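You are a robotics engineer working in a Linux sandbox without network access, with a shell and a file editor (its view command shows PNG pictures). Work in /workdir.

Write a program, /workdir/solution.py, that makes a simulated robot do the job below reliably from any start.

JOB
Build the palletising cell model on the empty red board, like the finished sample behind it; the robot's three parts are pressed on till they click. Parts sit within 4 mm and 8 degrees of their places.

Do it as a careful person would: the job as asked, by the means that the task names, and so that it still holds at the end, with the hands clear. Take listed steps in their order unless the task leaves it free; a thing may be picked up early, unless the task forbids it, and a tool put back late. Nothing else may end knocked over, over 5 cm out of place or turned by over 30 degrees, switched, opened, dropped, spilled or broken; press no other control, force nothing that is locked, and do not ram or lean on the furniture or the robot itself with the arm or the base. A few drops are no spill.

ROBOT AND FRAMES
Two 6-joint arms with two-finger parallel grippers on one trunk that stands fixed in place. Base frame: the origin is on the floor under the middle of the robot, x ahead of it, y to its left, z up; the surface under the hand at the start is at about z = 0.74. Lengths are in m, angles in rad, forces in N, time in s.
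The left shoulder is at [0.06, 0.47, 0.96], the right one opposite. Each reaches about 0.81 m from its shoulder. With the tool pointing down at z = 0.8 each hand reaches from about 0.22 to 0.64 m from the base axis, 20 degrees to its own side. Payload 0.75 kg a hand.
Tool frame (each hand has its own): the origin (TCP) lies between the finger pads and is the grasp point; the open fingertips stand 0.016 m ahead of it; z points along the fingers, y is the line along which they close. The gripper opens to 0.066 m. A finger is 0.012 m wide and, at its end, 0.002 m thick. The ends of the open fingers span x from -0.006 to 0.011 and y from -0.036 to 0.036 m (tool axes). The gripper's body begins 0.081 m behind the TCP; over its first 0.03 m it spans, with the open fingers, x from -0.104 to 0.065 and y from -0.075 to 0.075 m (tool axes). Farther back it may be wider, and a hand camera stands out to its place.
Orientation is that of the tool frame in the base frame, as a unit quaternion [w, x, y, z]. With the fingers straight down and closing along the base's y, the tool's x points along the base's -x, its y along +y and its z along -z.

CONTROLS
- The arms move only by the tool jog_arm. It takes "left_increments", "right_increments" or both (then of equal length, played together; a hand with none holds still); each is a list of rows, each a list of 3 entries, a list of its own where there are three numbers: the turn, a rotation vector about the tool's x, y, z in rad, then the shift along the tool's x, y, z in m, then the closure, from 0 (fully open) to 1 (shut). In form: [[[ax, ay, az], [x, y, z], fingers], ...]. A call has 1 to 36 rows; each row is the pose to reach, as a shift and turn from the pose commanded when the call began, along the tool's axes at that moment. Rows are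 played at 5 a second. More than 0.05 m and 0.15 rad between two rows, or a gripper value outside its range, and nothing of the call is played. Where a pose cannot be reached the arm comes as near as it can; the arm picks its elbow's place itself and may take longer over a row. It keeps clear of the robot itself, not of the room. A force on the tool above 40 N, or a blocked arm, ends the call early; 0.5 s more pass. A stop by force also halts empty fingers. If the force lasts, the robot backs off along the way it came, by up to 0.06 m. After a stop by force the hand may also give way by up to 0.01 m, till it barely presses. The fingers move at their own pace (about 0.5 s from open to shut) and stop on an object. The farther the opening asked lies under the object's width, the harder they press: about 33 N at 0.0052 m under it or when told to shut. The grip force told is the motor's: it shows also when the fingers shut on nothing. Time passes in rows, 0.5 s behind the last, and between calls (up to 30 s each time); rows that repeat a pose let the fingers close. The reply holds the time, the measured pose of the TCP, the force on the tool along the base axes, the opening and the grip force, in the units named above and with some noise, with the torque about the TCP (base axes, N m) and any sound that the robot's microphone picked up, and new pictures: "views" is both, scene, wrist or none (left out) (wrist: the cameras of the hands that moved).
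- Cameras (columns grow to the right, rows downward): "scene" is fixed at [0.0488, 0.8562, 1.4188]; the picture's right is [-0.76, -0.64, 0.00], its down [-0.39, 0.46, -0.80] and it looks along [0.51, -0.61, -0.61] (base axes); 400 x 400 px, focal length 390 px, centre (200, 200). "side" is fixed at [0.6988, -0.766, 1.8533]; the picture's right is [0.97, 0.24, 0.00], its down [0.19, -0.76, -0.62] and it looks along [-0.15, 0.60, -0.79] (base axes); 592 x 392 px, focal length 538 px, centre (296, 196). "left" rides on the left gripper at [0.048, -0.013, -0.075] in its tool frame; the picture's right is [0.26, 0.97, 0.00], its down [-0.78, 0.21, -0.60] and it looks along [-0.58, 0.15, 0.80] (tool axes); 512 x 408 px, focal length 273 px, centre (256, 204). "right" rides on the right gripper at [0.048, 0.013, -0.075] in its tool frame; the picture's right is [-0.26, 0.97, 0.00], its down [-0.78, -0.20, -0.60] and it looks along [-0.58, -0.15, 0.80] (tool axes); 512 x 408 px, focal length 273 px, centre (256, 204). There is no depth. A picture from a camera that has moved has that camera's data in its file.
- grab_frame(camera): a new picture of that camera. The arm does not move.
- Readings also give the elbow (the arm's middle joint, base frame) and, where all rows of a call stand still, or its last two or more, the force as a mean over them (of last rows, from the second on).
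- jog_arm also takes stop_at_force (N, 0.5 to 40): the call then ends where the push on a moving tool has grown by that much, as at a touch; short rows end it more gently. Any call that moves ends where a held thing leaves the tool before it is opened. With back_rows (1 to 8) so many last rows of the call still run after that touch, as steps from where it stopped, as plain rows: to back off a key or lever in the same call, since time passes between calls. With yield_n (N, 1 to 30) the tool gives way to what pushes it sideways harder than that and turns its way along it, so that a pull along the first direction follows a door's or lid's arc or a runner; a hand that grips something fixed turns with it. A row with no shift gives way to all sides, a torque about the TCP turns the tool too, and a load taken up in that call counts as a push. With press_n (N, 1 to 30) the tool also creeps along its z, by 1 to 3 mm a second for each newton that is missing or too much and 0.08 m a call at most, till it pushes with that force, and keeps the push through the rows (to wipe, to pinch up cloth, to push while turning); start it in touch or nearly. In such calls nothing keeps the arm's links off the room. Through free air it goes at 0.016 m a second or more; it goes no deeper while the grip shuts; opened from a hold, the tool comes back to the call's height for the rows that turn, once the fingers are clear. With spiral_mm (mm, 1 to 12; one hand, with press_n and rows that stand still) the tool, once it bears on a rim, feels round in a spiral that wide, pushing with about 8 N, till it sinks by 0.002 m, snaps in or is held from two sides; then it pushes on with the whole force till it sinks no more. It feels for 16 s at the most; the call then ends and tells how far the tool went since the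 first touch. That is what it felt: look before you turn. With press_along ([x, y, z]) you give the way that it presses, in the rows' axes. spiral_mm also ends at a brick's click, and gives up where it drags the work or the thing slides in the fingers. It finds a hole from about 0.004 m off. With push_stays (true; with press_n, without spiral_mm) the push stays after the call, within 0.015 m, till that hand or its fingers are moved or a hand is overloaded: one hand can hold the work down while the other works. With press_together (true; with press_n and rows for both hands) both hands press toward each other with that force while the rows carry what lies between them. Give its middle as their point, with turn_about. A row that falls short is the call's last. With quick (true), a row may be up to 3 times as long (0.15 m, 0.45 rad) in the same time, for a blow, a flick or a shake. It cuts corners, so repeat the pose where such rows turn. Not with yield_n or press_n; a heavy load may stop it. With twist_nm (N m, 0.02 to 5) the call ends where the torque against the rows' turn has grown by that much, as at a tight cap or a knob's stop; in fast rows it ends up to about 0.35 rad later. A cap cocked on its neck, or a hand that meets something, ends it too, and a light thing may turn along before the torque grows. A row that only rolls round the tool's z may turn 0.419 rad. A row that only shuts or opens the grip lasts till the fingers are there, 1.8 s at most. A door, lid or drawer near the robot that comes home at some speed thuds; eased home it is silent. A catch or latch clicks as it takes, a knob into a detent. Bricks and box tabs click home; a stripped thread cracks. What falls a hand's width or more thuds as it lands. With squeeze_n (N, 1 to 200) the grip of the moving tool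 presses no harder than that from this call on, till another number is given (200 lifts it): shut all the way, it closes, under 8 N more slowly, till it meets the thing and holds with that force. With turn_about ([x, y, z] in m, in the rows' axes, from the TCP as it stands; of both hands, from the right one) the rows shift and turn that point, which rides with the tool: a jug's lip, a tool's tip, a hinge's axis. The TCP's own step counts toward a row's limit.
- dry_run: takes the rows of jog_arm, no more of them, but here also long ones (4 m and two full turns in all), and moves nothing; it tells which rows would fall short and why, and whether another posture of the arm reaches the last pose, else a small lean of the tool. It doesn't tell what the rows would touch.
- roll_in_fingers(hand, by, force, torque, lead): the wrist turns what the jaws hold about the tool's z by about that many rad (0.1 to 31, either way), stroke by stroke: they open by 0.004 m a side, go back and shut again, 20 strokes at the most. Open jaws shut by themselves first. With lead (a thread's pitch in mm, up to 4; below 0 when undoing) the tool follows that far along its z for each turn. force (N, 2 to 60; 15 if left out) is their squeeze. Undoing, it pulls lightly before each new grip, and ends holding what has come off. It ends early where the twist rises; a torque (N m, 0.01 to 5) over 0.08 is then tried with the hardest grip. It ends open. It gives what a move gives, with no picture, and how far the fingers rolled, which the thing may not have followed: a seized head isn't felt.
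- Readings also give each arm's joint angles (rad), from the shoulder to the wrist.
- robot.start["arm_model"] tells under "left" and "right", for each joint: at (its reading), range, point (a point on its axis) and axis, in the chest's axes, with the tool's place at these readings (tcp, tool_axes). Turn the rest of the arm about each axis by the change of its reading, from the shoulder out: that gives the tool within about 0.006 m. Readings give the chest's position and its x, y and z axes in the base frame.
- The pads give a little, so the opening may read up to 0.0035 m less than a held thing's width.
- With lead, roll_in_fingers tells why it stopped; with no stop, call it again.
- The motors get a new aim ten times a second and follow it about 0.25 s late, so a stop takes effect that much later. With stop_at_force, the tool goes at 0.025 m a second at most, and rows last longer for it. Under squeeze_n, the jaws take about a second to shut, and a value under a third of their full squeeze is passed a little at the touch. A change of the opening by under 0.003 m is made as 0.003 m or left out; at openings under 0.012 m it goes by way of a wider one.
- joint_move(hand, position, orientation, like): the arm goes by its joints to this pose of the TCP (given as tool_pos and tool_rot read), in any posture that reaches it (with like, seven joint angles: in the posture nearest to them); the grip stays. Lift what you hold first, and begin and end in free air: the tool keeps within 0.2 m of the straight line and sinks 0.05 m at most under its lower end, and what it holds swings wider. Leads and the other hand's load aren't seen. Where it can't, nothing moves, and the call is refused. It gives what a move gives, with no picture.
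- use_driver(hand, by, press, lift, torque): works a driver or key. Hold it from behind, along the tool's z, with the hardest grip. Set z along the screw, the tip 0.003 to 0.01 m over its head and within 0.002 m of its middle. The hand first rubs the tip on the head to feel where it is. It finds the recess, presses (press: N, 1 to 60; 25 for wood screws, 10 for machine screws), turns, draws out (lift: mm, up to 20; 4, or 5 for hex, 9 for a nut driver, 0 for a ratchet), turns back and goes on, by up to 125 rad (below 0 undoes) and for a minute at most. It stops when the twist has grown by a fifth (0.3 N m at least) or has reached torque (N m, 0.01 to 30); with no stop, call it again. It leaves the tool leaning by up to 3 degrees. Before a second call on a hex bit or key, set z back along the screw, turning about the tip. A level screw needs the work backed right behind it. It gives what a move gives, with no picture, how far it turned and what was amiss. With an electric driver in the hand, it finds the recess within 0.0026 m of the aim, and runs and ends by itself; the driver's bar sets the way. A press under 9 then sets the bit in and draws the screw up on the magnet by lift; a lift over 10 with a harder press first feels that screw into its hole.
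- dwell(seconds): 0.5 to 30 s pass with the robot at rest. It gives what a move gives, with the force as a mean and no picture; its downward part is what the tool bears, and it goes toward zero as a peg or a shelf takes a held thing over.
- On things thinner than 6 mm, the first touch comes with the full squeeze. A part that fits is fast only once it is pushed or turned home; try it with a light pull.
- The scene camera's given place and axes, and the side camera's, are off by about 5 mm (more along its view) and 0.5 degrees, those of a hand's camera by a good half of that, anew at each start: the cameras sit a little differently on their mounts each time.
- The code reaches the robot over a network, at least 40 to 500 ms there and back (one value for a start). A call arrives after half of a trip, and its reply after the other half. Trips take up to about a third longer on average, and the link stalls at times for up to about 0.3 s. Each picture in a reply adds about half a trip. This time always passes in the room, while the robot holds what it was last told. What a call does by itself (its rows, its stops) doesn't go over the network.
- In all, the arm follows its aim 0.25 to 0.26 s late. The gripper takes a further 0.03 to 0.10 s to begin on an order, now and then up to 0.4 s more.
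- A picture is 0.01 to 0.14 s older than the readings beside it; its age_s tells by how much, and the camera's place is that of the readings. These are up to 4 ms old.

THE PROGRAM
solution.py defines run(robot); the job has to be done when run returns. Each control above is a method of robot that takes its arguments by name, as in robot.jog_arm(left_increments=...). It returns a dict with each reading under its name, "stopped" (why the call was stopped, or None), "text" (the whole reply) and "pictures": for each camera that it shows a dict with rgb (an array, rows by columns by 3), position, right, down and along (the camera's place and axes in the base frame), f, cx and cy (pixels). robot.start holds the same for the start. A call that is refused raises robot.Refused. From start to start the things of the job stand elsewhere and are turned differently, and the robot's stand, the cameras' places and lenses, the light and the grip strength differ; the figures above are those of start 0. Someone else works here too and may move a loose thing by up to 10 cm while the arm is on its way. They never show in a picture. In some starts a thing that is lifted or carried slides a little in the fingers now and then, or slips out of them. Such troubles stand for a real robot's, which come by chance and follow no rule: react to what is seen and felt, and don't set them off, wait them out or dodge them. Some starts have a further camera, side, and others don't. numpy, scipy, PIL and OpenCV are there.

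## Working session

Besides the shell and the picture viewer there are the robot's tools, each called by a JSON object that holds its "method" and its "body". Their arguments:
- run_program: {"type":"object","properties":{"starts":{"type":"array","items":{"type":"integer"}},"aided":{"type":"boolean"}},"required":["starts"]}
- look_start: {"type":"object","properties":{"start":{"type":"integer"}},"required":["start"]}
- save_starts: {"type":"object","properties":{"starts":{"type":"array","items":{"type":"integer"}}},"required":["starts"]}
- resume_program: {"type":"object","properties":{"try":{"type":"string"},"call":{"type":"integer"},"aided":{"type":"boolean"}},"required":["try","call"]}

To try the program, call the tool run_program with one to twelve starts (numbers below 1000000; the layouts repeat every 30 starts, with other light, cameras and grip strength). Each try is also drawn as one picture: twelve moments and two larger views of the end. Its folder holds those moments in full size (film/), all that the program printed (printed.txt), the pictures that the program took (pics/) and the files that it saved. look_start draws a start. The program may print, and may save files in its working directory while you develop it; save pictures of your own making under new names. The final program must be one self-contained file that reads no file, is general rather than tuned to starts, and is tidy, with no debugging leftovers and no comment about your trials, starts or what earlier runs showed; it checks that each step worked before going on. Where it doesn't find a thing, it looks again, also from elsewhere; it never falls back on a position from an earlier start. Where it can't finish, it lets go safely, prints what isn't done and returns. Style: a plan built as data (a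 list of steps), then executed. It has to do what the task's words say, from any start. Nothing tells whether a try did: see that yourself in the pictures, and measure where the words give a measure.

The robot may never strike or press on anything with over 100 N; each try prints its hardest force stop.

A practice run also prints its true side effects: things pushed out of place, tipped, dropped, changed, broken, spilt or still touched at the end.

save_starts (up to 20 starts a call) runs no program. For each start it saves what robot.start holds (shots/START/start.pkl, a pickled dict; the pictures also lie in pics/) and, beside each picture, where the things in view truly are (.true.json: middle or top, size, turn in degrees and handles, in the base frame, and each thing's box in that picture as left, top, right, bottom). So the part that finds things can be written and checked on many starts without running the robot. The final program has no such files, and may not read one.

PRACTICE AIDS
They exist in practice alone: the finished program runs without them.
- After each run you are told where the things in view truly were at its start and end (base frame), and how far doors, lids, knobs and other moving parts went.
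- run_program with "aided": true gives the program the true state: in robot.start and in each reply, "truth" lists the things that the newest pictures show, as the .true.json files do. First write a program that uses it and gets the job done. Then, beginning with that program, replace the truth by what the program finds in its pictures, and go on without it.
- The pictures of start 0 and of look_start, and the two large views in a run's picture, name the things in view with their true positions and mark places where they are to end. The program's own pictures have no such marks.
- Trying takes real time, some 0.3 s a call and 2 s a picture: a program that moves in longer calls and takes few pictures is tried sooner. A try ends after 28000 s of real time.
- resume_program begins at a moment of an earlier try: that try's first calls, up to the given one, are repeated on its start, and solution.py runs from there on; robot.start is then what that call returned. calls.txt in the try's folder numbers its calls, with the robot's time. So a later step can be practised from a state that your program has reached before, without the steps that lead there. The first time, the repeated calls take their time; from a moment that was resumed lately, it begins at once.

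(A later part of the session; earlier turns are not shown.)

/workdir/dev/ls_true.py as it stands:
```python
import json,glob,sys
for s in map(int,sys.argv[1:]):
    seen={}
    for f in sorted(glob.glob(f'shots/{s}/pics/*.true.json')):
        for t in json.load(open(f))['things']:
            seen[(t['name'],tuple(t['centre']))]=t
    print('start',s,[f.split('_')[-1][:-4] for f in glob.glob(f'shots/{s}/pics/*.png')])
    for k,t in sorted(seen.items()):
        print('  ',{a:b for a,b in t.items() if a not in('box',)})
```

View /workdir/view/a.png

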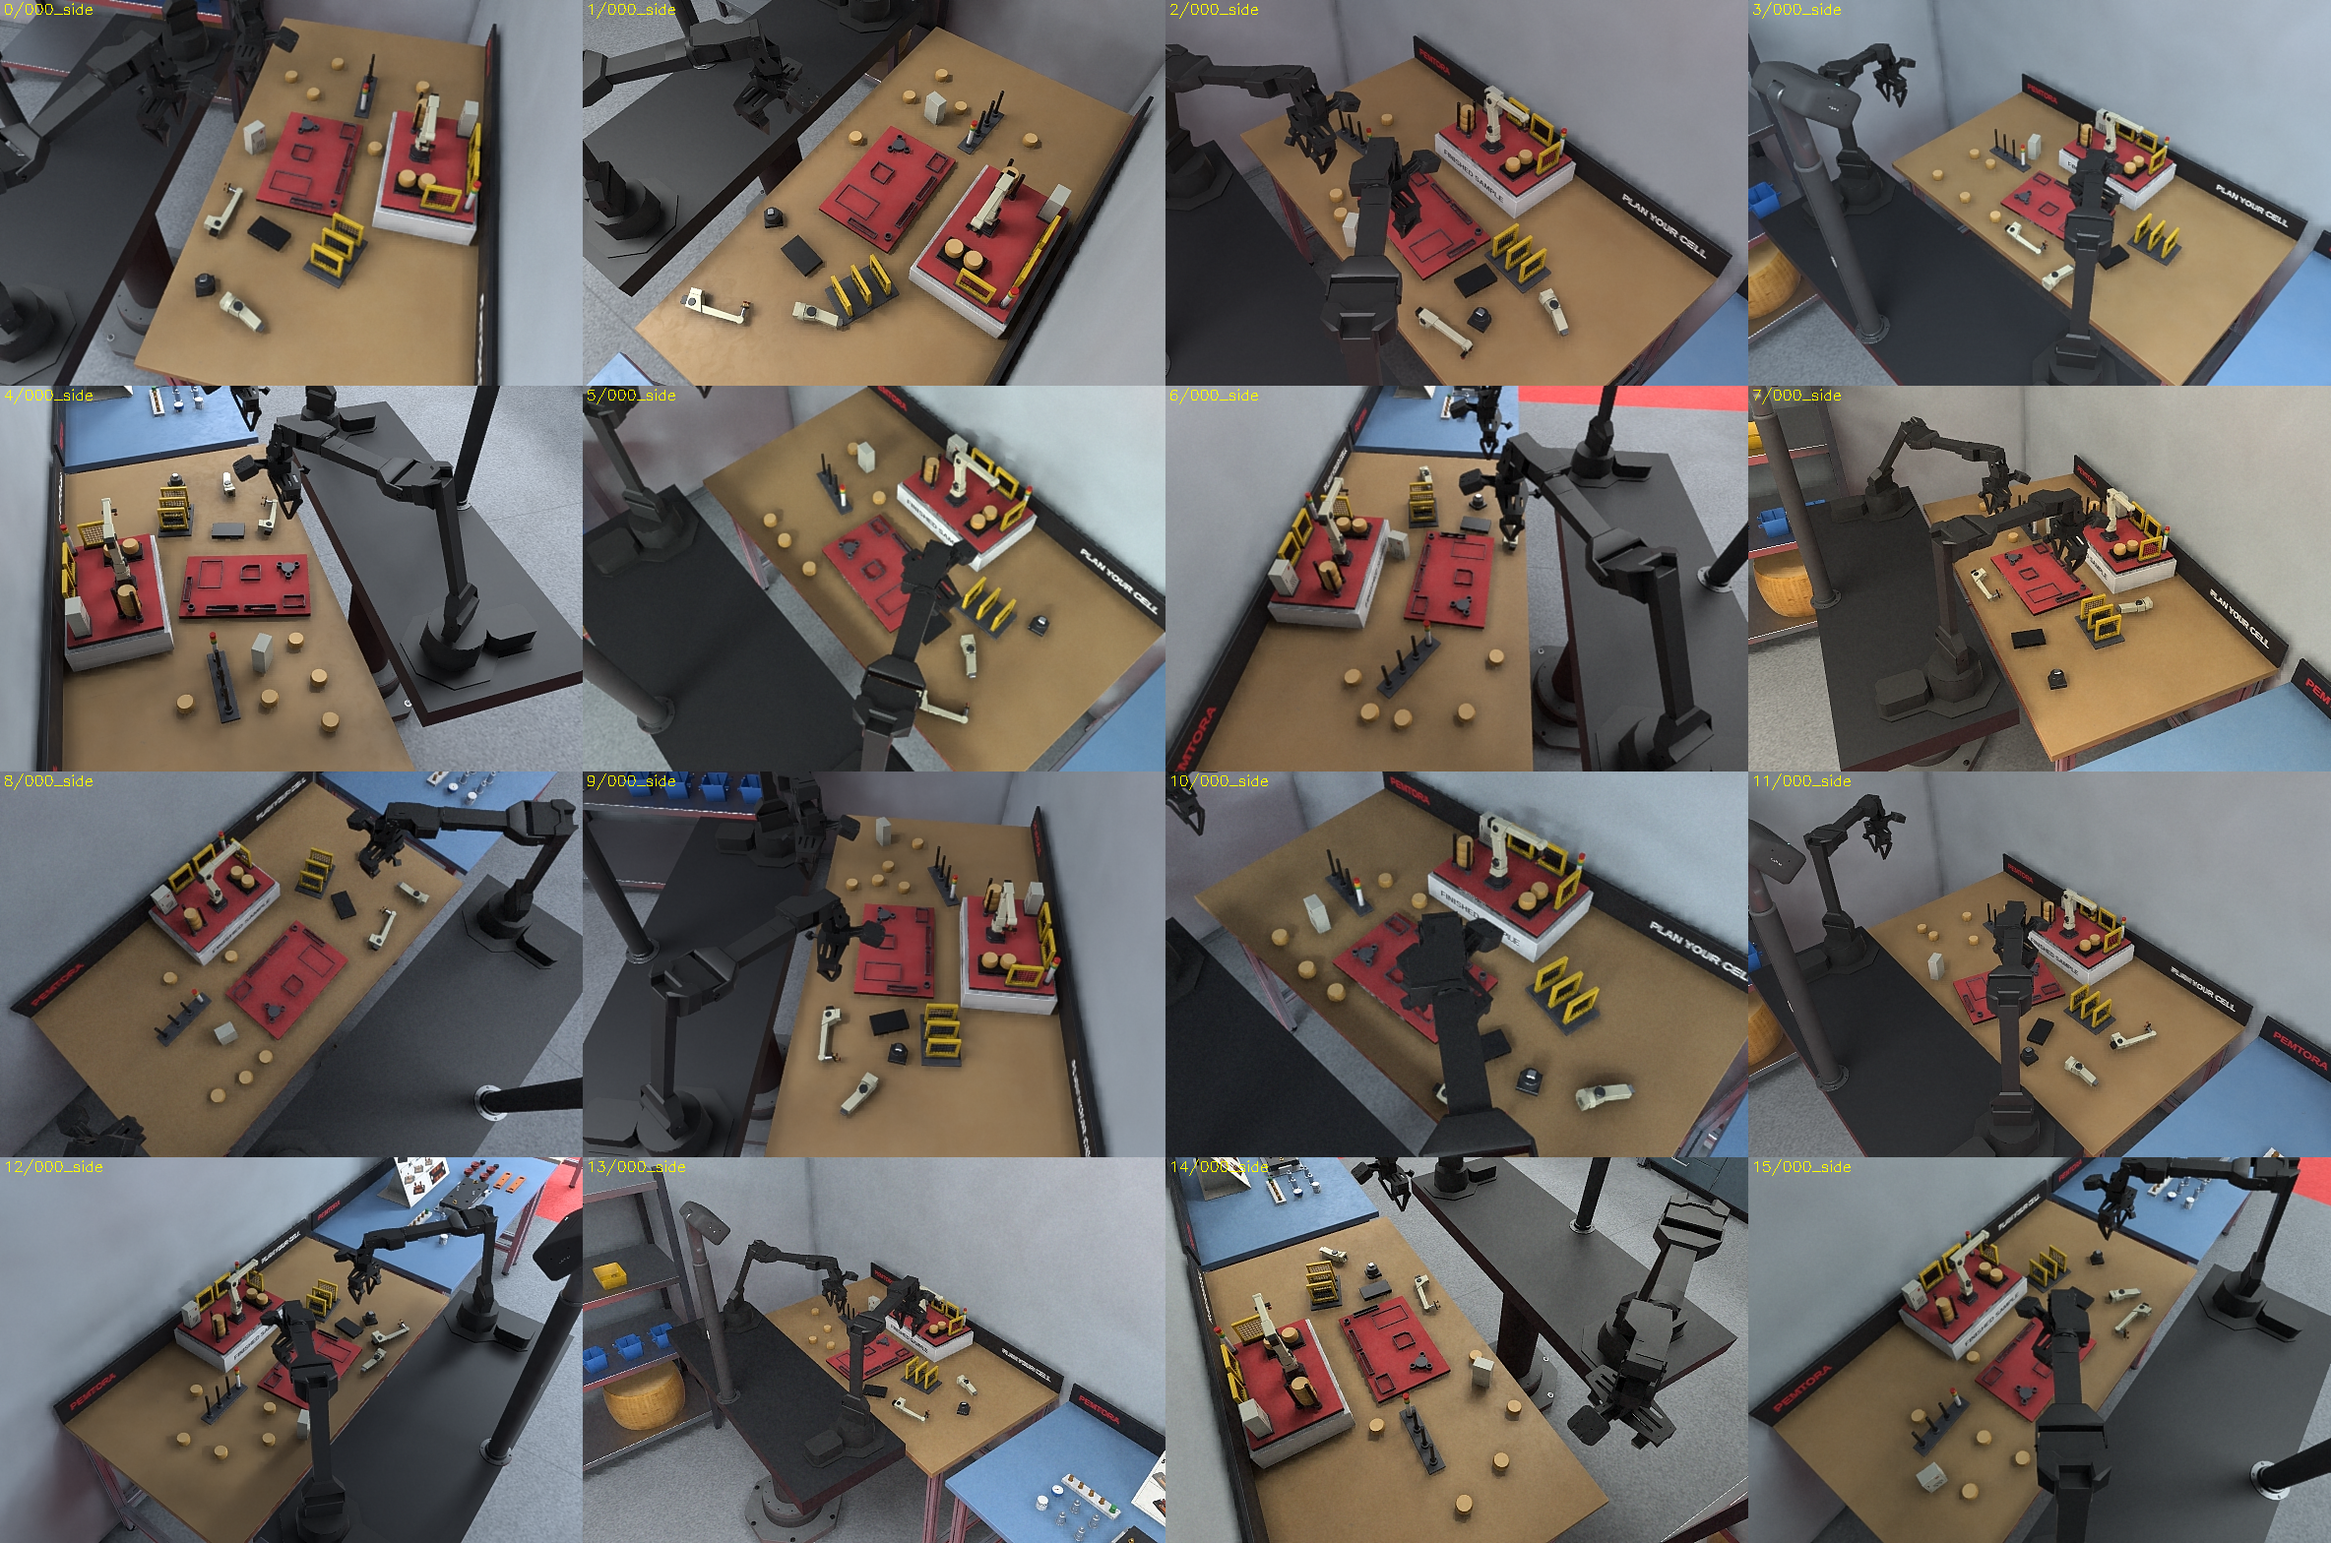

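View /workdir/view/b.png

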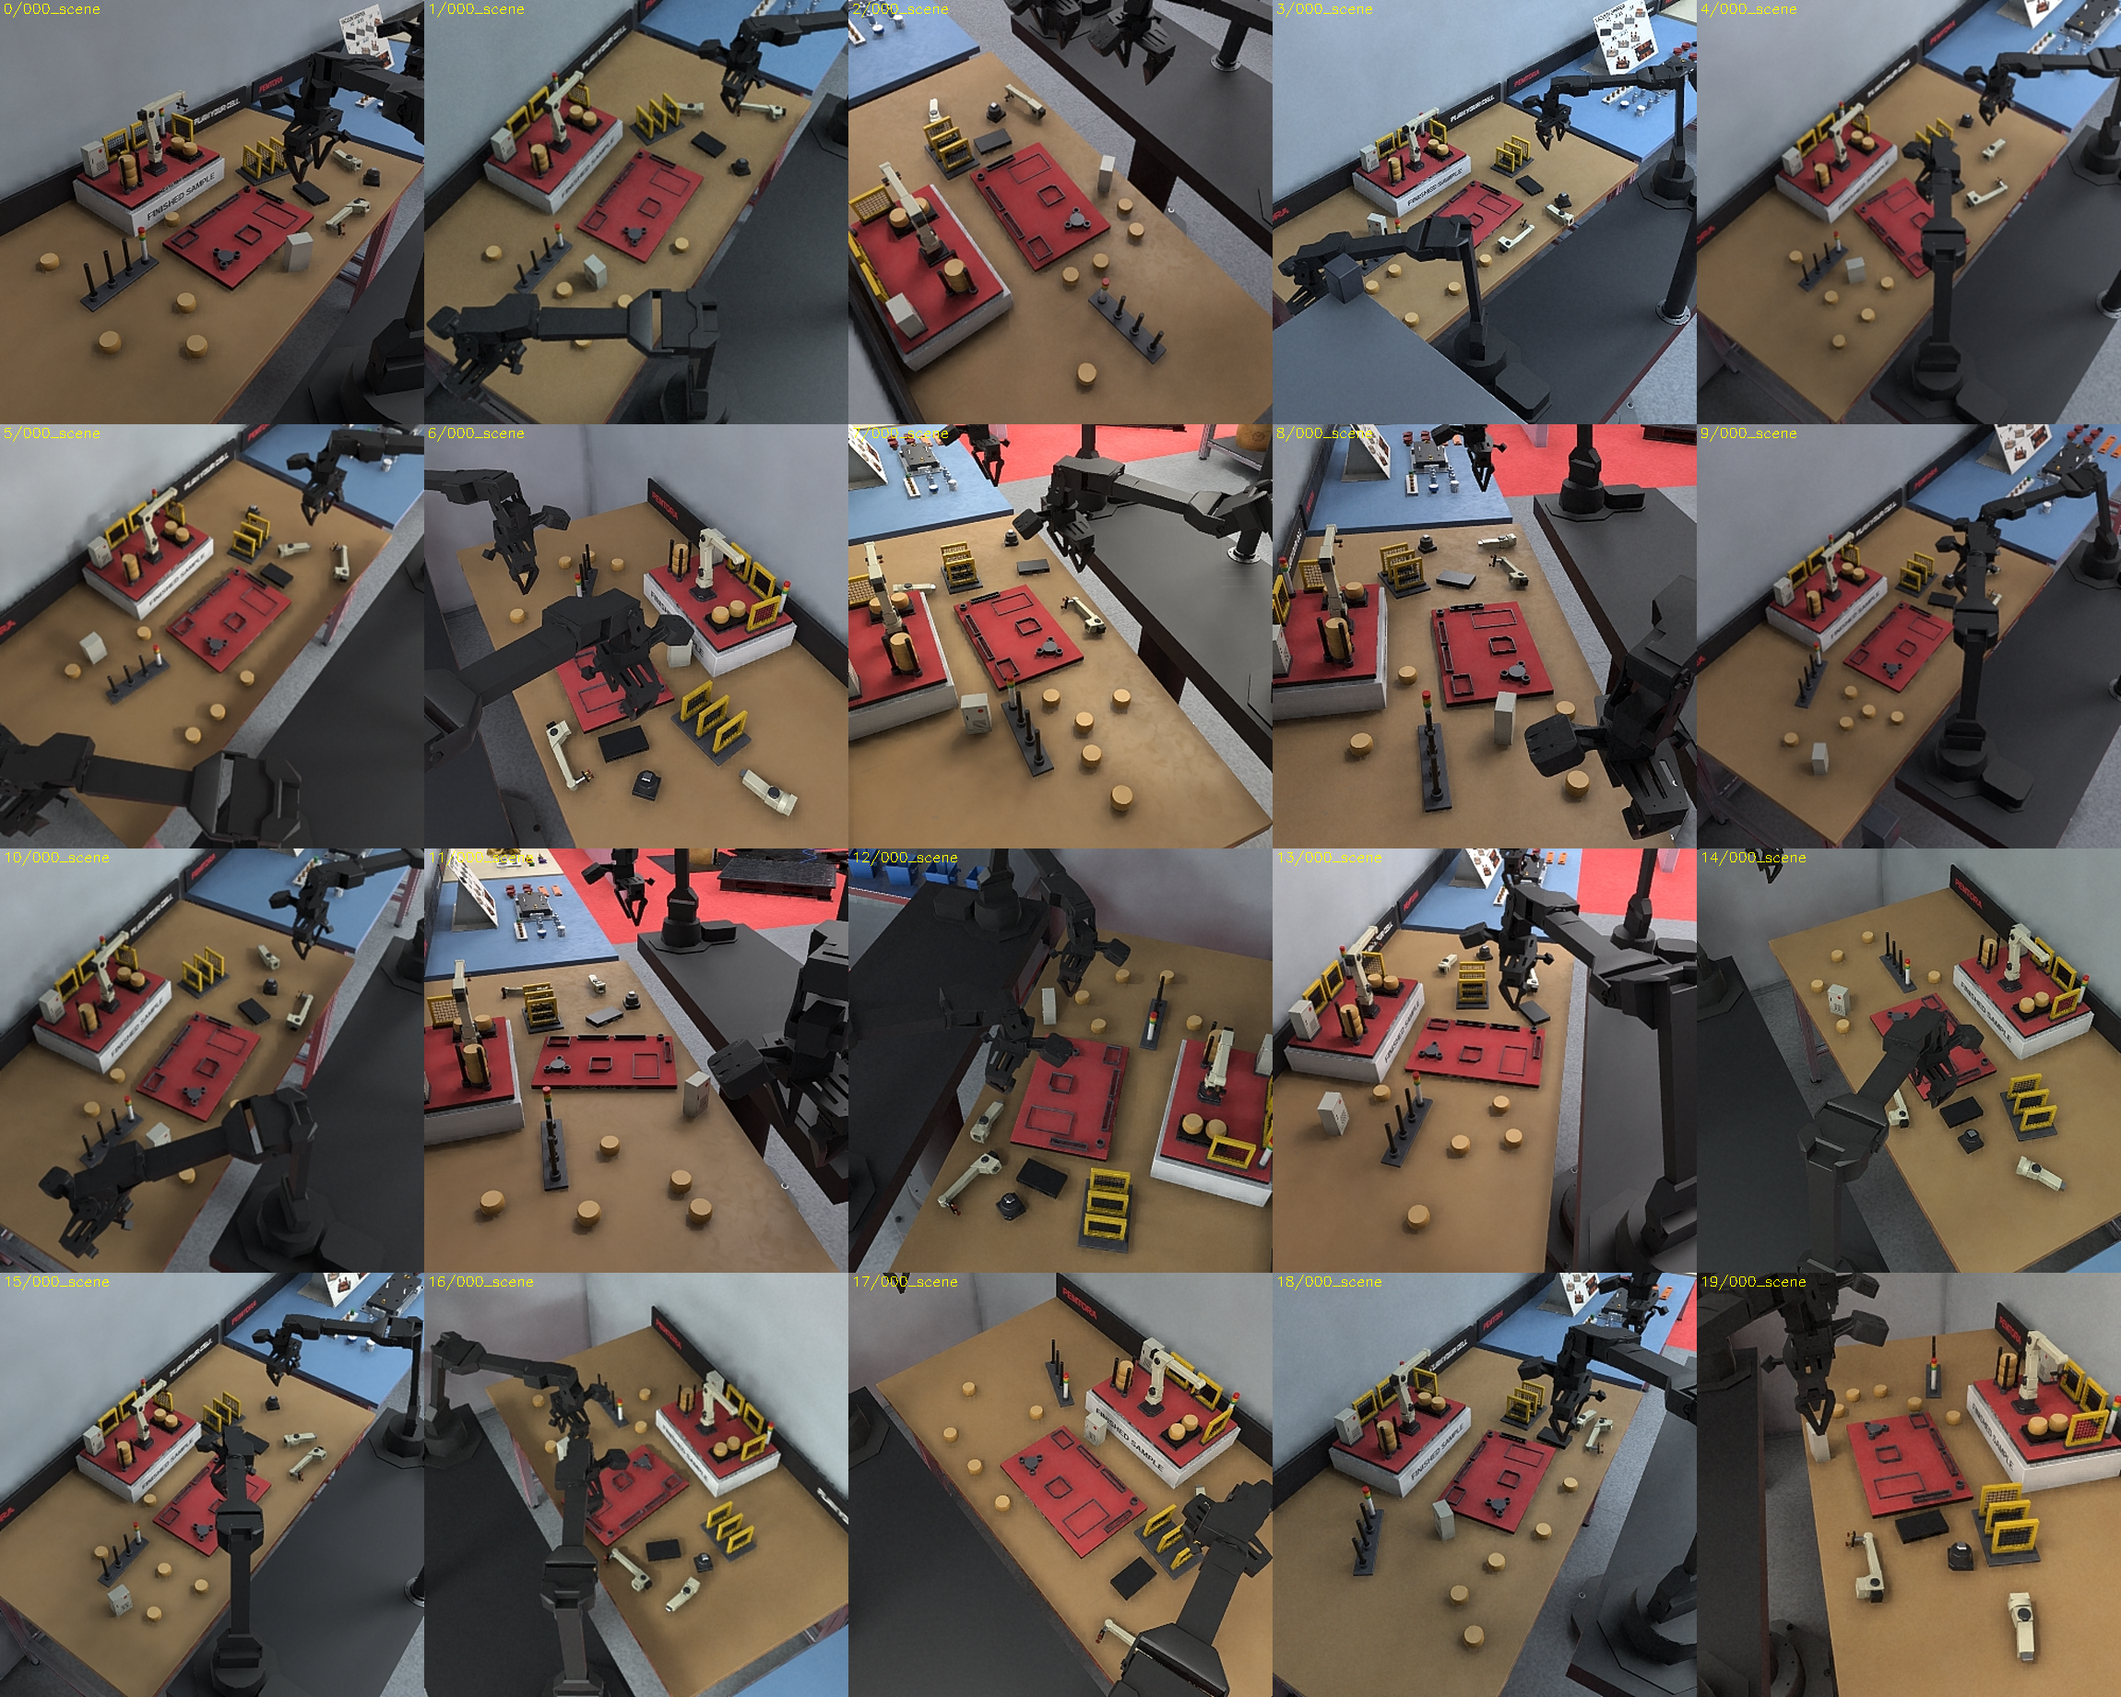

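```bash
cd /workdir; cat > dev/truth.py <<'E'
import json,glob
def things(s):
    seen={}
    for f in sorted(glob.glob(f'/workdir/shots/{s}/pics/*.true.json')):
        for t in json.load(open(f))['things']:
            seen[(t['name'],tuple(t['centre']))]=t
    return list(seen.values())
E
python3 - <<'E'
import sys; sys.path.insert(0,'dev')
from truth import *
import collections,numpy as np,pickle
A=collections.defaultdict(list)
for s in range(30):
    T=things(s)
    d=pickle.load(open(f'shots/{s}/start.pkl','rb'))
    print(s,' | '.join(f"{t['name'].split()[-1]} {t['centre'][0]:.2f},{t['centre'][1]:.2f} y{t['yaw']:.0f}" for t in sorted(T,key=lambda t:t['name']) if t['name'] not in('model wheel','magazine post','model fence')), [ (t['centre'][:2],t['yaw']) for t in T if t['name']=='model fence'][1], d['chest position'], d['left_tool_pos'],d['right_tool_pos'], d['pictures']['left']['f'],d['pictures']['left']['rgb'].shape)
    for t in T:A[t['name']].append(t['centre']+t['size'])
for k,v in A.items():
    v=np.array(v);print(k,len(v),v.min(0),v.max(0))
E
cat > solution.py <<'E'
def run(robot):
    print(dir(robot))
    print(robot.start.get('truth'))
    r=robot.dwell(seconds=0.5)
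    print(r)
E
```

```text
0 beacon 0.62,0.43 y-90 | board 0.52,0.19 y-92 | cabinet 0.35,0.21 y55 | pallet 0.47,-0.07 y-111 | base 0.36,-0.24 y24 ([0.638, -0.086], -18.0) [0.0001, -0.0, 0.9599] [0.3574, 0.218, 1.0009] [0.2769, -0.0859, 1.0823] 272.7 (408, 512, 3)
1 beacon 0.57,0.25 y-93 | board 0.47,0.01 y-89 | cabinet 0.44,0.29 y165 | pallet 0.41,-0.29 y-100 | base 0.29,-0.25 y136 ([0.59, -0.273], -23.0) [0.0001, 0.0, 0.96] [0.3651, 0.6689, 1.0455] [0.3107, -0.1702, 1.0774] 272.7 (408, 512, 3)
2 beacon 0.55,0.34 y-84 | board 0.51,0.03 y-93 | cabinet 0.33,0.09 y-140 | pallet 0.49,-0.22 y-98 | base 0.43,-0.31 y16 ([0.61, -0.246], -1.0) [-0.0002, 0.0, 0.9599] [0.2805, 0.0759, 1.0724] [0.3199, -0.1527, 1.0478] 272.7 (408, 512, 3)
3 beacon 0.60,0.26 y-89 | board 0.53,0.02 y-85 | cabinet 0.69,0.28 y-158 | pallet 0.49,-0.26 y-103 | base 0.34,-0.26 y-32 ([0.627, -0.322], 5.0) [-0.0001, 0.0, 0.96] [0.3533, 0.6818, 0.9678] [0.3875, -0.2294, 0.9975] 272.7 (408, 512, 3)
4 beacon 0.56,0.29 y-90 | board 0.44,0.08 y-15 | cabinet 0.46,0.33 y54 | pallet 0.45,-0.15 y74 | base 0.56,-0.43 y-162 ([0.59, -0.254], -12.0) [-0.0, -0.0, 0.96] [0.3389, 0.1041, 1.0217] [0.3541, -0.223, 1.0669] 272.7 (408, 512, 3)
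5 beacon 0.56,0.26 y-103 | board 0.50,-0.00 y-93 | cabinet 0.72,0.35 y83 | pallet 0.48,-0.23 y-92 | base 0.71,-0.41 y107 ([0.634, -0.287], 7.0) [0.0001, 0.0001, 0.9599] [0.3707, 0.6601, 1.0549] [0.4077, -0.2472, 1.0331] 272.7 (408, 512, 3)
6 beacon 0.53,0.21 y-123 | board 0.49,-0.02 y-93 | cabinet 0.66,-0.10 y164 | pallet 0.44,-0.25 y-98 | base 0.44,-0.35 y135 ([0.622, -0.299], 11.0) [0.0001, -0.0, 0.96] [0.352, 0.0413, 1.0159] [0.4145, -0.3162, 0.9908] 272.7 (408, 512, 3)
7 beacon 0.55,0.19 y-89 | board 0.47,-0.05 y-86 | cabinet 0.63,0.20 y164 | pallet 0.32,-0.32 y-102 | base 0.33,-0.50 y168 ([0.537, -0.357], -2.0) [-0.0, 0.0001, 0.9601] [0.3528, 0.0279, 0.9753] [0.416, -0.3553, 1.0306] 272.7 (408, 512, 3)
8 beacon 0.58,0.31 y-89 | board 0.44,0.07 y-88 | cabinet 0.44,0.33 y72 | pallet 0.47,-0.24 y-118 | base 0.54,-0.45 y27 ([0.617, -0.263], 20.0) [0.0, 0.0001, 0.96] [0.3656, 0.6636, 0.974] [0.3973, -0.2516, 1.0185] 272.7 (408, 512, 3)
9 beacon 0.63,0.38 y-68 | board 0.47,0.15 y-89 | cabinet 0.39,0.65 y124 | pallet 0.47,-0.10 y-71 | base 0.50,-0.19 y83 ([0.605, -0.137], 4.0) [0.0, -0.0001, 0.96] [0.2644, 0.1199, 1.0784] [0.3382, -0.1042, 0.9762] 272.7 (408, 512, 3)
10 beacon 0.55,0.37 y-99 | board 0.49,0.11 y-88 | cabinet 0.44,0.40 y-102 | pallet 0.45,-0.15 y-115 | base 0.45,-0.26 y113 ([0.661, -0.196], -15.0) [-0.0, 0.0001, 0.9602] [0.3414, 0.6967, 0.9624] [0.318, -0.1557, 1.0429] 272.7 (408, 512, 3)
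11 beacon 0.61,0.25 y-94 | board 0.44,0.04 y164 | cabinet 0.29,0.27 y-147 | pallet 0.40,-0.18 y-64 | base 0.30,-0.24 y178 ([0.57, -0.232], 2.0) [-0.0, -0.0001, 0.9599] [0.3497, 0.6902, 1.0491] [0.3209, -0.1501, 1.0421] 272.7 (408, 512, 3)
12 beacon 0.58,0.21 y-88 | board 0.44,-0.01 y-85 | cabinet 0.30,0.22 y112 | pallet 0.44,-0.26 y-99 | base 0.40,-0.34 y-37 ([0.592, -0.295], 9.0) [-0.0, 0.0001, 0.96] [0.3933, 0.1399, 0.9538] [0.3696, -0.1957, 0.9865] 272.7 (408, 512, 3)
13 beacon 0.54,0.18 y-94 | board 0.45,-0.04 y-178 | cabinet 0.70,0.27 y-83 | pallet 0.32,-0.23 y40 | base 0.54,-0.54 y-56 ([0.523, -0.296], 13.0) [0.0001, -0.0001, 0.9598] [0.3458, 0.077, 1.0056] [0.411, -0.3233, 1.0708] 272.7 (408, 512, 3)
14 beacon 0.63,0.33 y-92 | board 0.57,0.09 y-91 | cabinet 0.40,0.33 y-52 | pallet 0.53,-0.16 y-92 | base 0.50,-0.24 y91 ([0.676, -0.236], -16.0) [-0.0002, 0.0001, 0.96] [0.3512, 0.6868, 1.0182] [0.3844, -0.2228, 0.9968] 272.7 (408, 512, 3)
15 beacon 0.55,0.28 y-88 | board 0.46,0.03 y-90 | cabinet 0.45,0.47 y-105 | pallet 0.49,-0.26 y-91 | base 0.55,-0.46 y46 ([0.649, -0.286], -8.0) [0.0001, 0.0001, 0.9601] [0.3423, 0.0891, 0.9737] [0.4624, -0.3521, 0.9994] 272.7 (408, 512, 3)
16 beacon 0.61,0.35 y-89 | board 0.48,0.07 y-168 | cabinet 0.38,0.29 y-167 | pallet 0.47,-0.16 y-112 | base 0.54,-0.26 y73 ([0.66, -0.214], 1.0) [-0.0002, 0.0, 0.9602] [0.3357, 0.113, 1.0433] [0.2681, -0.1099, 1.0675] 272.7 (408, 512, 3)
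17 beacon 0.63,0.29 y-114 | board 0.45,0.04 y-90 | cabinet 0.61,0.13 y-83 | pallet 0.41,-0.24 y90 | base 0.43,-0.42 y-62 ([0.533, -0.234], -4.0) [-0.0001, -0.0001, 0.9599] [0.3663, 0.6656, 1.0408] [0.4462, -0.3388, 0.9972] 272.7 (408, 512, 3)
18 beacon 0.73,0.47 y-58 | board 0.52,0.18 y-86 | cabinet 0.55,0.42 y146 | pallet 0.45,-0.05 y-94 | base 0.48,-0.28 y89 ([0.588, -0.12], -3.0) [-0.0, 0.0002, 0.96] [0.3583, 0.2156, 0.9985] [0.3208, -0.1504, 1.0531] 272.7 (408, 512, 3)
19 beacon 0.64,0.37 y-106 | board 0.49,0.09 y-89 | cabinet 0.30,0.17 y102 | pallet 0.48,-0.13 y-85 | base 0.53,-0.23 y-104 ([0.631, -0.185], -7.0) [-0.0001, 0.0, 0.96] [0.3379, 0.107, 1.0352] [0.3122, -0.1664, 1.064] 272.7 (408, 512, 3)
20 beacon 0.57,0.21 y-85 | board 0.46,-0.06 y79 | cabinet 0.64,0.24 y-168 | pallet 0.41,-0.33 y-56 | base 0.43,-0.48 y-36 ([0.576, -0.342], 2.0) [-0.0, 0.0, 0.96] [0.3868, 0.629, 1.0274] [0.4059, -0.4116, 1.0295] 272.7 (408, 512, 3)
21 beacon 0.58,0.32 y-93 | board 0.46,0.06 y-92 | cabinet 0.63,0.10 y139 | pallet 0.44,-0.17 y-76 | base 0.71,-0.34 y23 ([0.599, -0.225], -8.0) [0.0001, -0.0001, 0.9601] [0.3402, 0.1002, 1.0182] [0.3415, -0.2416, 1.0713] 272.7 (408, 512, 3)
22 beacon 0.52,0.28 y-67 | board 0.42,0.04 y90 | cabinet 0.56,0.54 y34 | pallet 0.36,-0.22 y122 | base 0.56,-0.41 y-48 ([0.547, -0.245], 5.0) [-0.0, 0.0001, 0.9601] [0.2809, 0.0749, 1.0778] [0.3451, -0.237, 1.0616] 272.7 (408, 512, 3)
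23 beacon 0.60,0.30 y-95 | board 0.52,0.07 y-88 | cabinet 0.36,0.04 y-104 | pallet 0.48,-0.20 y95 | base 0.63,-0.40 y178 ([0.649, -0.234], 0.0) [-0.0001, -0.0001, 0.9601] [0.3396, 0.1022, 1.0314] [0.3121, -0.1679, 1.0633] 272.7 (408, 512, 3)
24 beacon 0.61,0.29 y-65 | board 0.44,0.03 y18 | cabinet 0.51,0.55 y145 | pallet 0.37,-0.18 y-76 | base 0.42,-0.30 y-92 ([0.56, -0.284], 26.0) [-0.0, -0.0001, 0.96] [0.2793, 0.0787, 1.0786] [0.3546, -0.2731, 1.0634] 272.7 (408, 512, 3)
25 beacon 0.61,0.25 y-83 | board 0.49,0.02 y-91 | cabinet 0.65,0.14 y-118 | pallet 0.50,-0.23 y-67 | base 0.53,-0.45 y7 ([0.652, -0.303], 20.0) [0.0001, -0.0003, 0.96] [0.3435, 0.0858, 0.9964] [0.3276, -0.261, 1.0845] 272.7 (408, 512, 3)
26 beacon 0.53,0.34 y-94 | board 0.45,0.03 y-89 | cabinet 0.61,-0.07 y16 | pallet 0.43,-0.24 y60 | base 0.62,-0.44 y-3 ([0.572, -0.272], 7.0) [-0.0, -0.0001, 0.96] [0.3423, 0.0907, 1.0091] [0.375, -0.2543, 0.9901] 272.7 (408, 512, 3)
27 beacon 0.56,0.34 y-90 | board 0.44,0.10 y-162 | cabinet 0.47,0.42 y-60 | pallet 0.47,-0.21 y-12 | base 0.31,-0.34 y86 ([0.594, -0.22], -1.0) [-0.0, 0.0001, 0.9601] [0.3755, 0.1846, 0.9899] [0.3289, -0.1318, 1.0131] 272.7 (408, 512, 3)
28 beacon 0.55,0.32 y-92 | board 0.44,0.06 y-92 | cabinet 0.63,0.26 y35 | pallet 0.32,-0.20 y-109 | base 0.41,-0.45 y-12 | arm 0.70,-0.25 y170 ([0.537, -0.271], 2.0) [0.0001, 0.0001, 0.9599] [0.3498, 0.0561, 1.0162] [0.3391, -0.2445, 1.0022] 272.7 (408, 512, 3)
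29 beacon 0.57,0.32 y-88 | board 0.53,0.08 y-93 | cabinet 0.42,0.38 y70 | pallet 0.46,-0.19 y-44 | base 0.69,-0.20 y148 ([0.589, -0.188], 0.0) [-0.0001, 0.0001, 0.9602] [0.3311, 0.1259, 0.9853] [0.3443, -0.2375, 1.066] 272.7 (408, 512, 3)
model board 30 [ 0.423 -0.058  0.755  0.34   0.22   0.03 ] [0.573 0.193 0.755 0.34  0.22  0.03 ]
magazine post 89 [0.464 0.227 0.798 0.01  0.01  0.1  ] [0.708 0.59  0.798 0.01  0.01  0.1  ]
model fence 90 [ 0.512 -0.407  0.789  0.078  0.009  0.082] [ 0.69  -0.038  0.789  0.078  0.009  0.082]
model beacon 30 [0.521 0.18  0.798 0.015 0.015 0.1  ] [0.733 0.467 0.798 0.015 0.015 0.1  ]
model pallet 30 [ 0.318 -0.326  0.748  0.056  0.096  0.016] [ 0.527 -0.046  0.748  0.056  0.096  0.016]
model cabinet 30 [ 0.293 -0.096  0.783  0.05   0.032  0.086] [0.722 0.653 0.783 0.05  0.032 0.086]
model wheel 150 [0.271 0.058 0.752 0.041 0.041 0.024] [0.786 0.64  0.752 0.041 0.041 0.024]
robot base 30 [ 0.287 -0.538  0.763  0.046  0.046  0.047] [ 0.714 -0.192  0.763  0.046  0.046  0.047]
upper arm 1 [ 0.699 -0.252  0.758  0.041  0.038  0.113] [ 0.699 -0.252  0.758  0.041  0.038  0.113]
```

{"method": "run_program", "body": {"starts": [0], "aided": true}}

```text
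start 0: the program ran to its end; ended at 1 s after 1 calls; force stops 0; side effects: none; picture: runs/003_start0/film.png
truly, at the start (base frame, m): model board middle [0.518, 0.193, 0.755], turned -92.0 degrees; magazine post middle [0.621, 0.57, 0.798], turned -90.0 degrees; model fence middle [0.653, -0.038, 0.789], turned -18.0 degrees; magazine post middle [0.62, 0.522, 0.798], turned -90.0 degrees; model fence middle [0.638, -0.086, 0.789], turned -18.0 degrees; magazine post middle [0.62, 0.474, 0.798], turned -90.0 degrees; model fence middle [0.622, -0.133, 0.789], turned -18.0 degrees; model beacon middle [0.62, 0.426, 0.798], turned -90.0 degrees; model pallet middle [0.465, -0.065, 0.748], turned -111.0 degrees; model cabinet middle [0.35, 0.21, 0.783], turned 55.0 degrees; model wheel middle [0.463, 0.459, 0.752], turned 120.0 degrees; model wheel middle [0.786, 0.57, 0.752], turned -126.0 degrees; model wheel middle [0.679, 0.278, 0.752], turned 33.0 degrees; model wheel middle [0.508, 0.621, 0.752], turned -104.0 degrees; model wheel middle [0.378, 0.523, 0.752], turned 44.0 degrees; robot base middle [0.36, -0.242, 0.763], turned 24.0 degrees
truly, at the end (base frame, m): model board middle [0.518, 0.193, 0.755], turned -92.0 degrees; magazine post middle [0.621, 0.57, 0.798], turned -90.0 degrees; model fence middle [0.653, -0.038, 0.789], turned -18.0 degrees; magazine post middle [0.62, 0.522, 0.798], turned -90.0 degrees; model fence middle [0.638, -0.086, 0.789], turned -18.0 degrees; magazine post middle [0.62, 0.474, 0.798], turned -90.0 degrees; model fence middle [0.622, -0.133, 0.789], turned -18.0 degrees; model beacon middle [0.62, 0.426, 0.798], turned -90.0 degrees; model pallet middle [0.465, -0.065, 0.748], turned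 -111.0 degrees; model cabinet middle [0.35, 0.21, 0.783], turned 55.0 degrees; model wheel middle [0.463, 0.459, 0.752], turned 120.0 degrees; model wheel middle [0.786, 0.57, 0.752], turned -126.0 degrees; model wheel middle [0.679, 0.278, 0.752], turned 33.0 degrees; model wheel middle [0.508, 0.621, 0.752], turned -104.0 degrees; model wheel middle [0.378, 0.523, 0.752], turned 44.0 degrees; robot base middle [0.36, -0.242, 0.763], turned 24.0 degrees
056, 0.311, 0.0, 1.077, 0.002, 1.768, 1.058], 'right_elbow': [0.1329, -0.341, 1.227], 'chest position': [0.0001, -0.0, 0.9599], 'chest axes': [[1.0, 0.0, 0.0], [0.0, 1.0, 0.0], [0.0, 0.0, 1.0]], 'truth': [{'name': 'model board', 'centre': [0.518, 0.193, 0.755], 'size': [0.34, 0.22, 0.03], 'yaw': -92.0, 'tilt': 0, 'foot_top_z': [0.74, 0.77]}, {'name': 'magazine post', 'centre': [0.621, 0.57, 0.798], 'size': [0.01, 0.01, 0.1], 'yaw': -90.0, 'tilt': 0, 'foot_top_z': [0.748, 0.848]}, {'name': 'model fence', 'centre': [0.653, -0.038, 0.789], 'size': [0.078, 0.009, 0.082], 'yaw': -18.0, 'tilt': 0, 'foot_top_z': [0.748, 0.83]}, {'name': 'magazine post', 'centre': [0.62, 0.522, 0.798], 'size': [0.01, 0.01, 0.1], 'yaw': -90.0, 'tilt': 0, 'foot_top_z': [0.748, 0.848]}, {'name': 'model fence', 'centre': [0.638, -0.086, 0.789], 'size': [0.078, 0.009, 0.082], 'yaw': -18.0, 'tilt': 0, 'foot_top_z': [0.748, 0.83]}, {'name': 'magazine post', 'centre': [0.62, 0.474, 0.798], 'size': [0.01, 0.01, 0.1], 'yaw': -90.0, 'tilt': 0, 'foot_top_z': [0.748, 0.848]}, {'name': 'model fence', 'centre': [0.622, -0.133, 0.789], 'size': [0.078, 0.009, 0.082], 'yaw': -18.0, 'tilt': 0, 'foot_top_z': [0.748, 0.83]}, {'name': 'model beacon', 'centre': [0.62, 0.426, 0.798], 'size': [0.015, 0.015, 0.1], 'yaw': -90.0, 'tilt': 0, 'foot_top_z': [0.748, 0.848]},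 {'name': 'model pallet', 'centre': [0.465, -0.065, 0.748], 'size': [0.056, 0.096, 0.016], 'yaw': -111.0, 'tilt': 0, 'foot_top_z': [0.74, 0.756]}, {'name': 'model cabinet', 'centre': [0.35, 0.21, 0.783], 'size': [0.05, 0.032, 0.086], 'yaw': 55.0, 'tilt': 0, 'foot_top_z': [0.74, 0.826]}, {'name': 'model wheel', 'centre': [0.463, 0.459, 0.752], 'size': [0.041, 0.041, 0.024], 'yaw': 120.0, 'tilt': 0, 'foot_top_z': [0.74, 0.764]}, {'name': 'model wheel', 'centre': [0.786, 0.57, 0.752], 'size': [0.041, 0.041, 0.024], 'yaw': -126.0, 'tilt': 0, 'foot_top_z': [0.74, 0.764]}, {'name': 'model wheel', 'centre': [0.679, 0.278, 0.752], 'size': [0.041, 0.041, 0.024], 'yaw': 33.0, 'tilt': 0, 'foot_top_z': [0.74, 0.764]}, {'name': 'model wheel', 'centre': [0.508, 0.621, 0.752], 'size': [0.041, 0.041, 0.024], 'yaw': -104.0, 'tilt': 0, 'foot_top_z': [0.74, 0.764]}, {'name': 'model wheel', 'centre': [0.378, 0.523, 0.752], 'size': [0.041, 0.041, 0.024], 'yaw': 44.0, 'tilt': 0, 'foot_top_z': [0.74, 0.764]}, {'name': 'robot base', 'centre': [0.36, -0.242, 0.763], 'size': [0.046, 0.046, 0.047], 'yaw': 24.0, 'tilt': 0, 'foot_top_z': [0.74, 0.787]}], 'pictures': {}}
```

```bash
cd /workdir; ls -R runs | head -50; head -c 1500 runs/003_start0/printed.txt; cat runs/003_start0/calls.txt; python3 dev/ls_true.py 28 | grep arm
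```

```text
runs:
003_start0

runs/003_start0:
calls.txt
film
film.png
pics
printed.txt
solution.py

runs/003_start0/film:
00_0s.png
01_0s.png
02_0s.png
03_0s.png
04_0s.png
05_0s.png
06_1s.png
07_1s.png
08_1s.png
09_1s.png
10_1s.png
11_1s.png

runs/003_start0/pics:
000_left.json
000_left.png
000_right.json
000_right.png
000_scene.json
000_scene.png
000_side.json
000_side.png
['Refused', '__class__', '__delattr__', '__dict__', '__dir__', '__doc__', '__eq__', '__firstlineno__', '__format__', '__ge__', '__getattr__', '__getattribute__', '__getstate__', '__gt__', '__hash__', '__init__', '__init_subclass__', '__le__', '__lt__', '__module__', '__ne__', '__new__', '__reduce__', '__reduce_ex__', '__repr__', '__setattr__', '__sizeof__', '__static_attributes__', '__str__', '__subclasshook__', '__weakref__', '_answer', '_n', 'start']
[{'name': 'model board', 'centre': [0.518, 0.193, 0.755], 'size': [0.34, 0.22, 0.03], 'yaw': -92.0, 'tilt': 0, 'foot_top_z': [0.74, 0.77]}, {'name': 'magazine post', 'centre': [0.621, 0.57, 0.798], 'size': [0.01, 0.01, 0.1], 'yaw': -90.0, 'tilt': 0, 'foot_top_z': [0.748, 0.848]}, {'name': 'model fence', 'centre': [0.653, -0.038, 0.789], 'size': [0.078, 0.009, 0.082], 'yaw': -18.0, 'tilt': 0, 'foot_top_z': [0.748, 0.83]}, {'name': 'magazine post', 'centre': [0.62, 0.522, 0.798], 'size': [0.01, 0.01, 0.1], 'yaw': -90.0, 'tilt': 0, 'foot_top_z': [0.748, 0.848]}, {'name': 'model fence', 'centre': [0.638, -0.086, 0.789], 'size': [0.078, 0.009, 0.082], 'yaw': -18.0, 'tilt': 0, 'foot_top_z': [0.748, 0.83]}, {'name': 'magazine post', 'centre': [0.62, 0.474, 0.798], 'size': [0.01, 0.01, 0.1], 'yaw': -90.0, 'tilt': 0, 'foot_top_z': [0.748, 0.848]}, {'name': 'model fence', 'centre': [0.622, -0.133, 0.789], 'size': [0.078, 0.009, 0.082], 'yaw': -18.0, 'tilt': 0,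 'foot_top_z': [0.748, 0.83]}, {'name': 'model beacon', 'centre': [0.62, 0.426,1 1.1 s dwell
   {'name': 'upper arm', 'centre': [0.699, -0.252, 0.758], 'size': [0.041, 0.038, 0.113], 'yaw': 170.0, 'tilt': 92, 'foot_top_z': [0.737, 0.779]}
```

View /workdir/runs/003_start0/film.png

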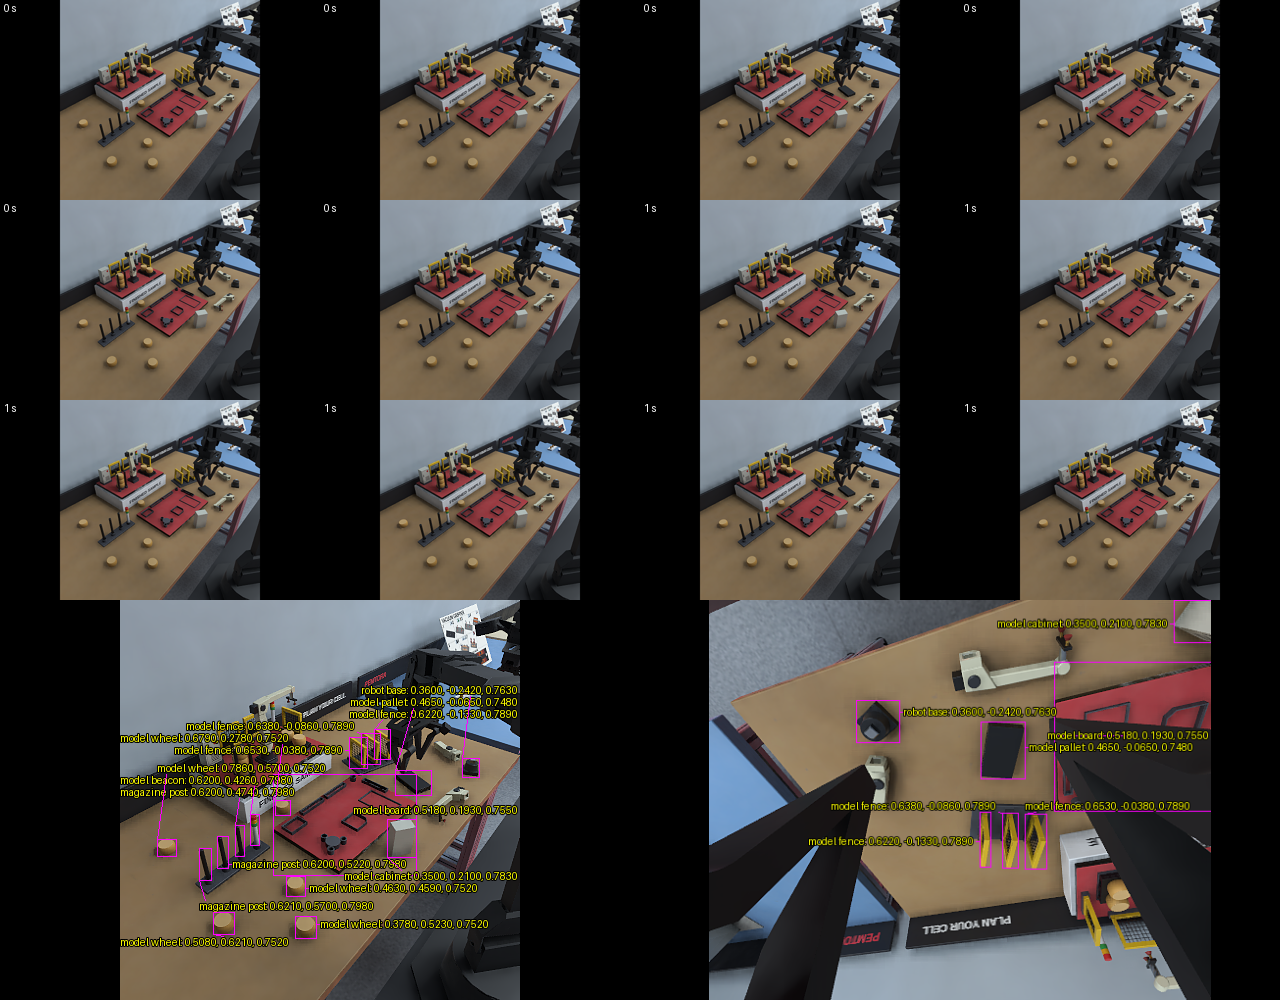

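{"method": "look_start", "body": {"start": 28}}

```text
time_s: 0.0
left_tool_pos: [0.3498, 0.0561, 1.0162]
left_tool_rot: [-0.004, 0.0, 1.0, 0.006]
left_contact_force: [0.1, 0.0, 0.1]
left_moment: [0.0, -0.03, 0.06]
left_width: 0.0659
left_gripper_force: 0.0
left_joint angles: [0.96, 0.56, 0.0, 0.899, 0.0, 1.696, 0.958]
left_elbow: [0.1799, 0.298, 1.1821]
right_tool_pos: [0.3391, -0.2445, 1.0022]
right_tool_rot: [-0.004, -0.002, 1.0, -0.003]
right_contact_force: [-0.1, -0.8, -0.5]
right_moment: [0.02, -0.01, -0.01]
right_width: 0.0659
right_gripper_force: 0.0
right_joint angles: [0.679, 0.023, 0.0, 1.74, 0.0, 1.391, 0.675]
right_elbow: [0.112, -0.4279, 1.2589]
chest position: [0.0001, 0.0001, 0.9599]
chest axes: [[1.0, 0.0004, 0.0], [-0.0004, 1.0, 0.0], [0.0, 0.0, 1.0]]
pictures: runs/004_start28/pics/000_scene.png, runs/004_start28/pics/000_right.png, runs/004_start28/pics/000_left.png, runs/004_start28/pics/000_side.png
```

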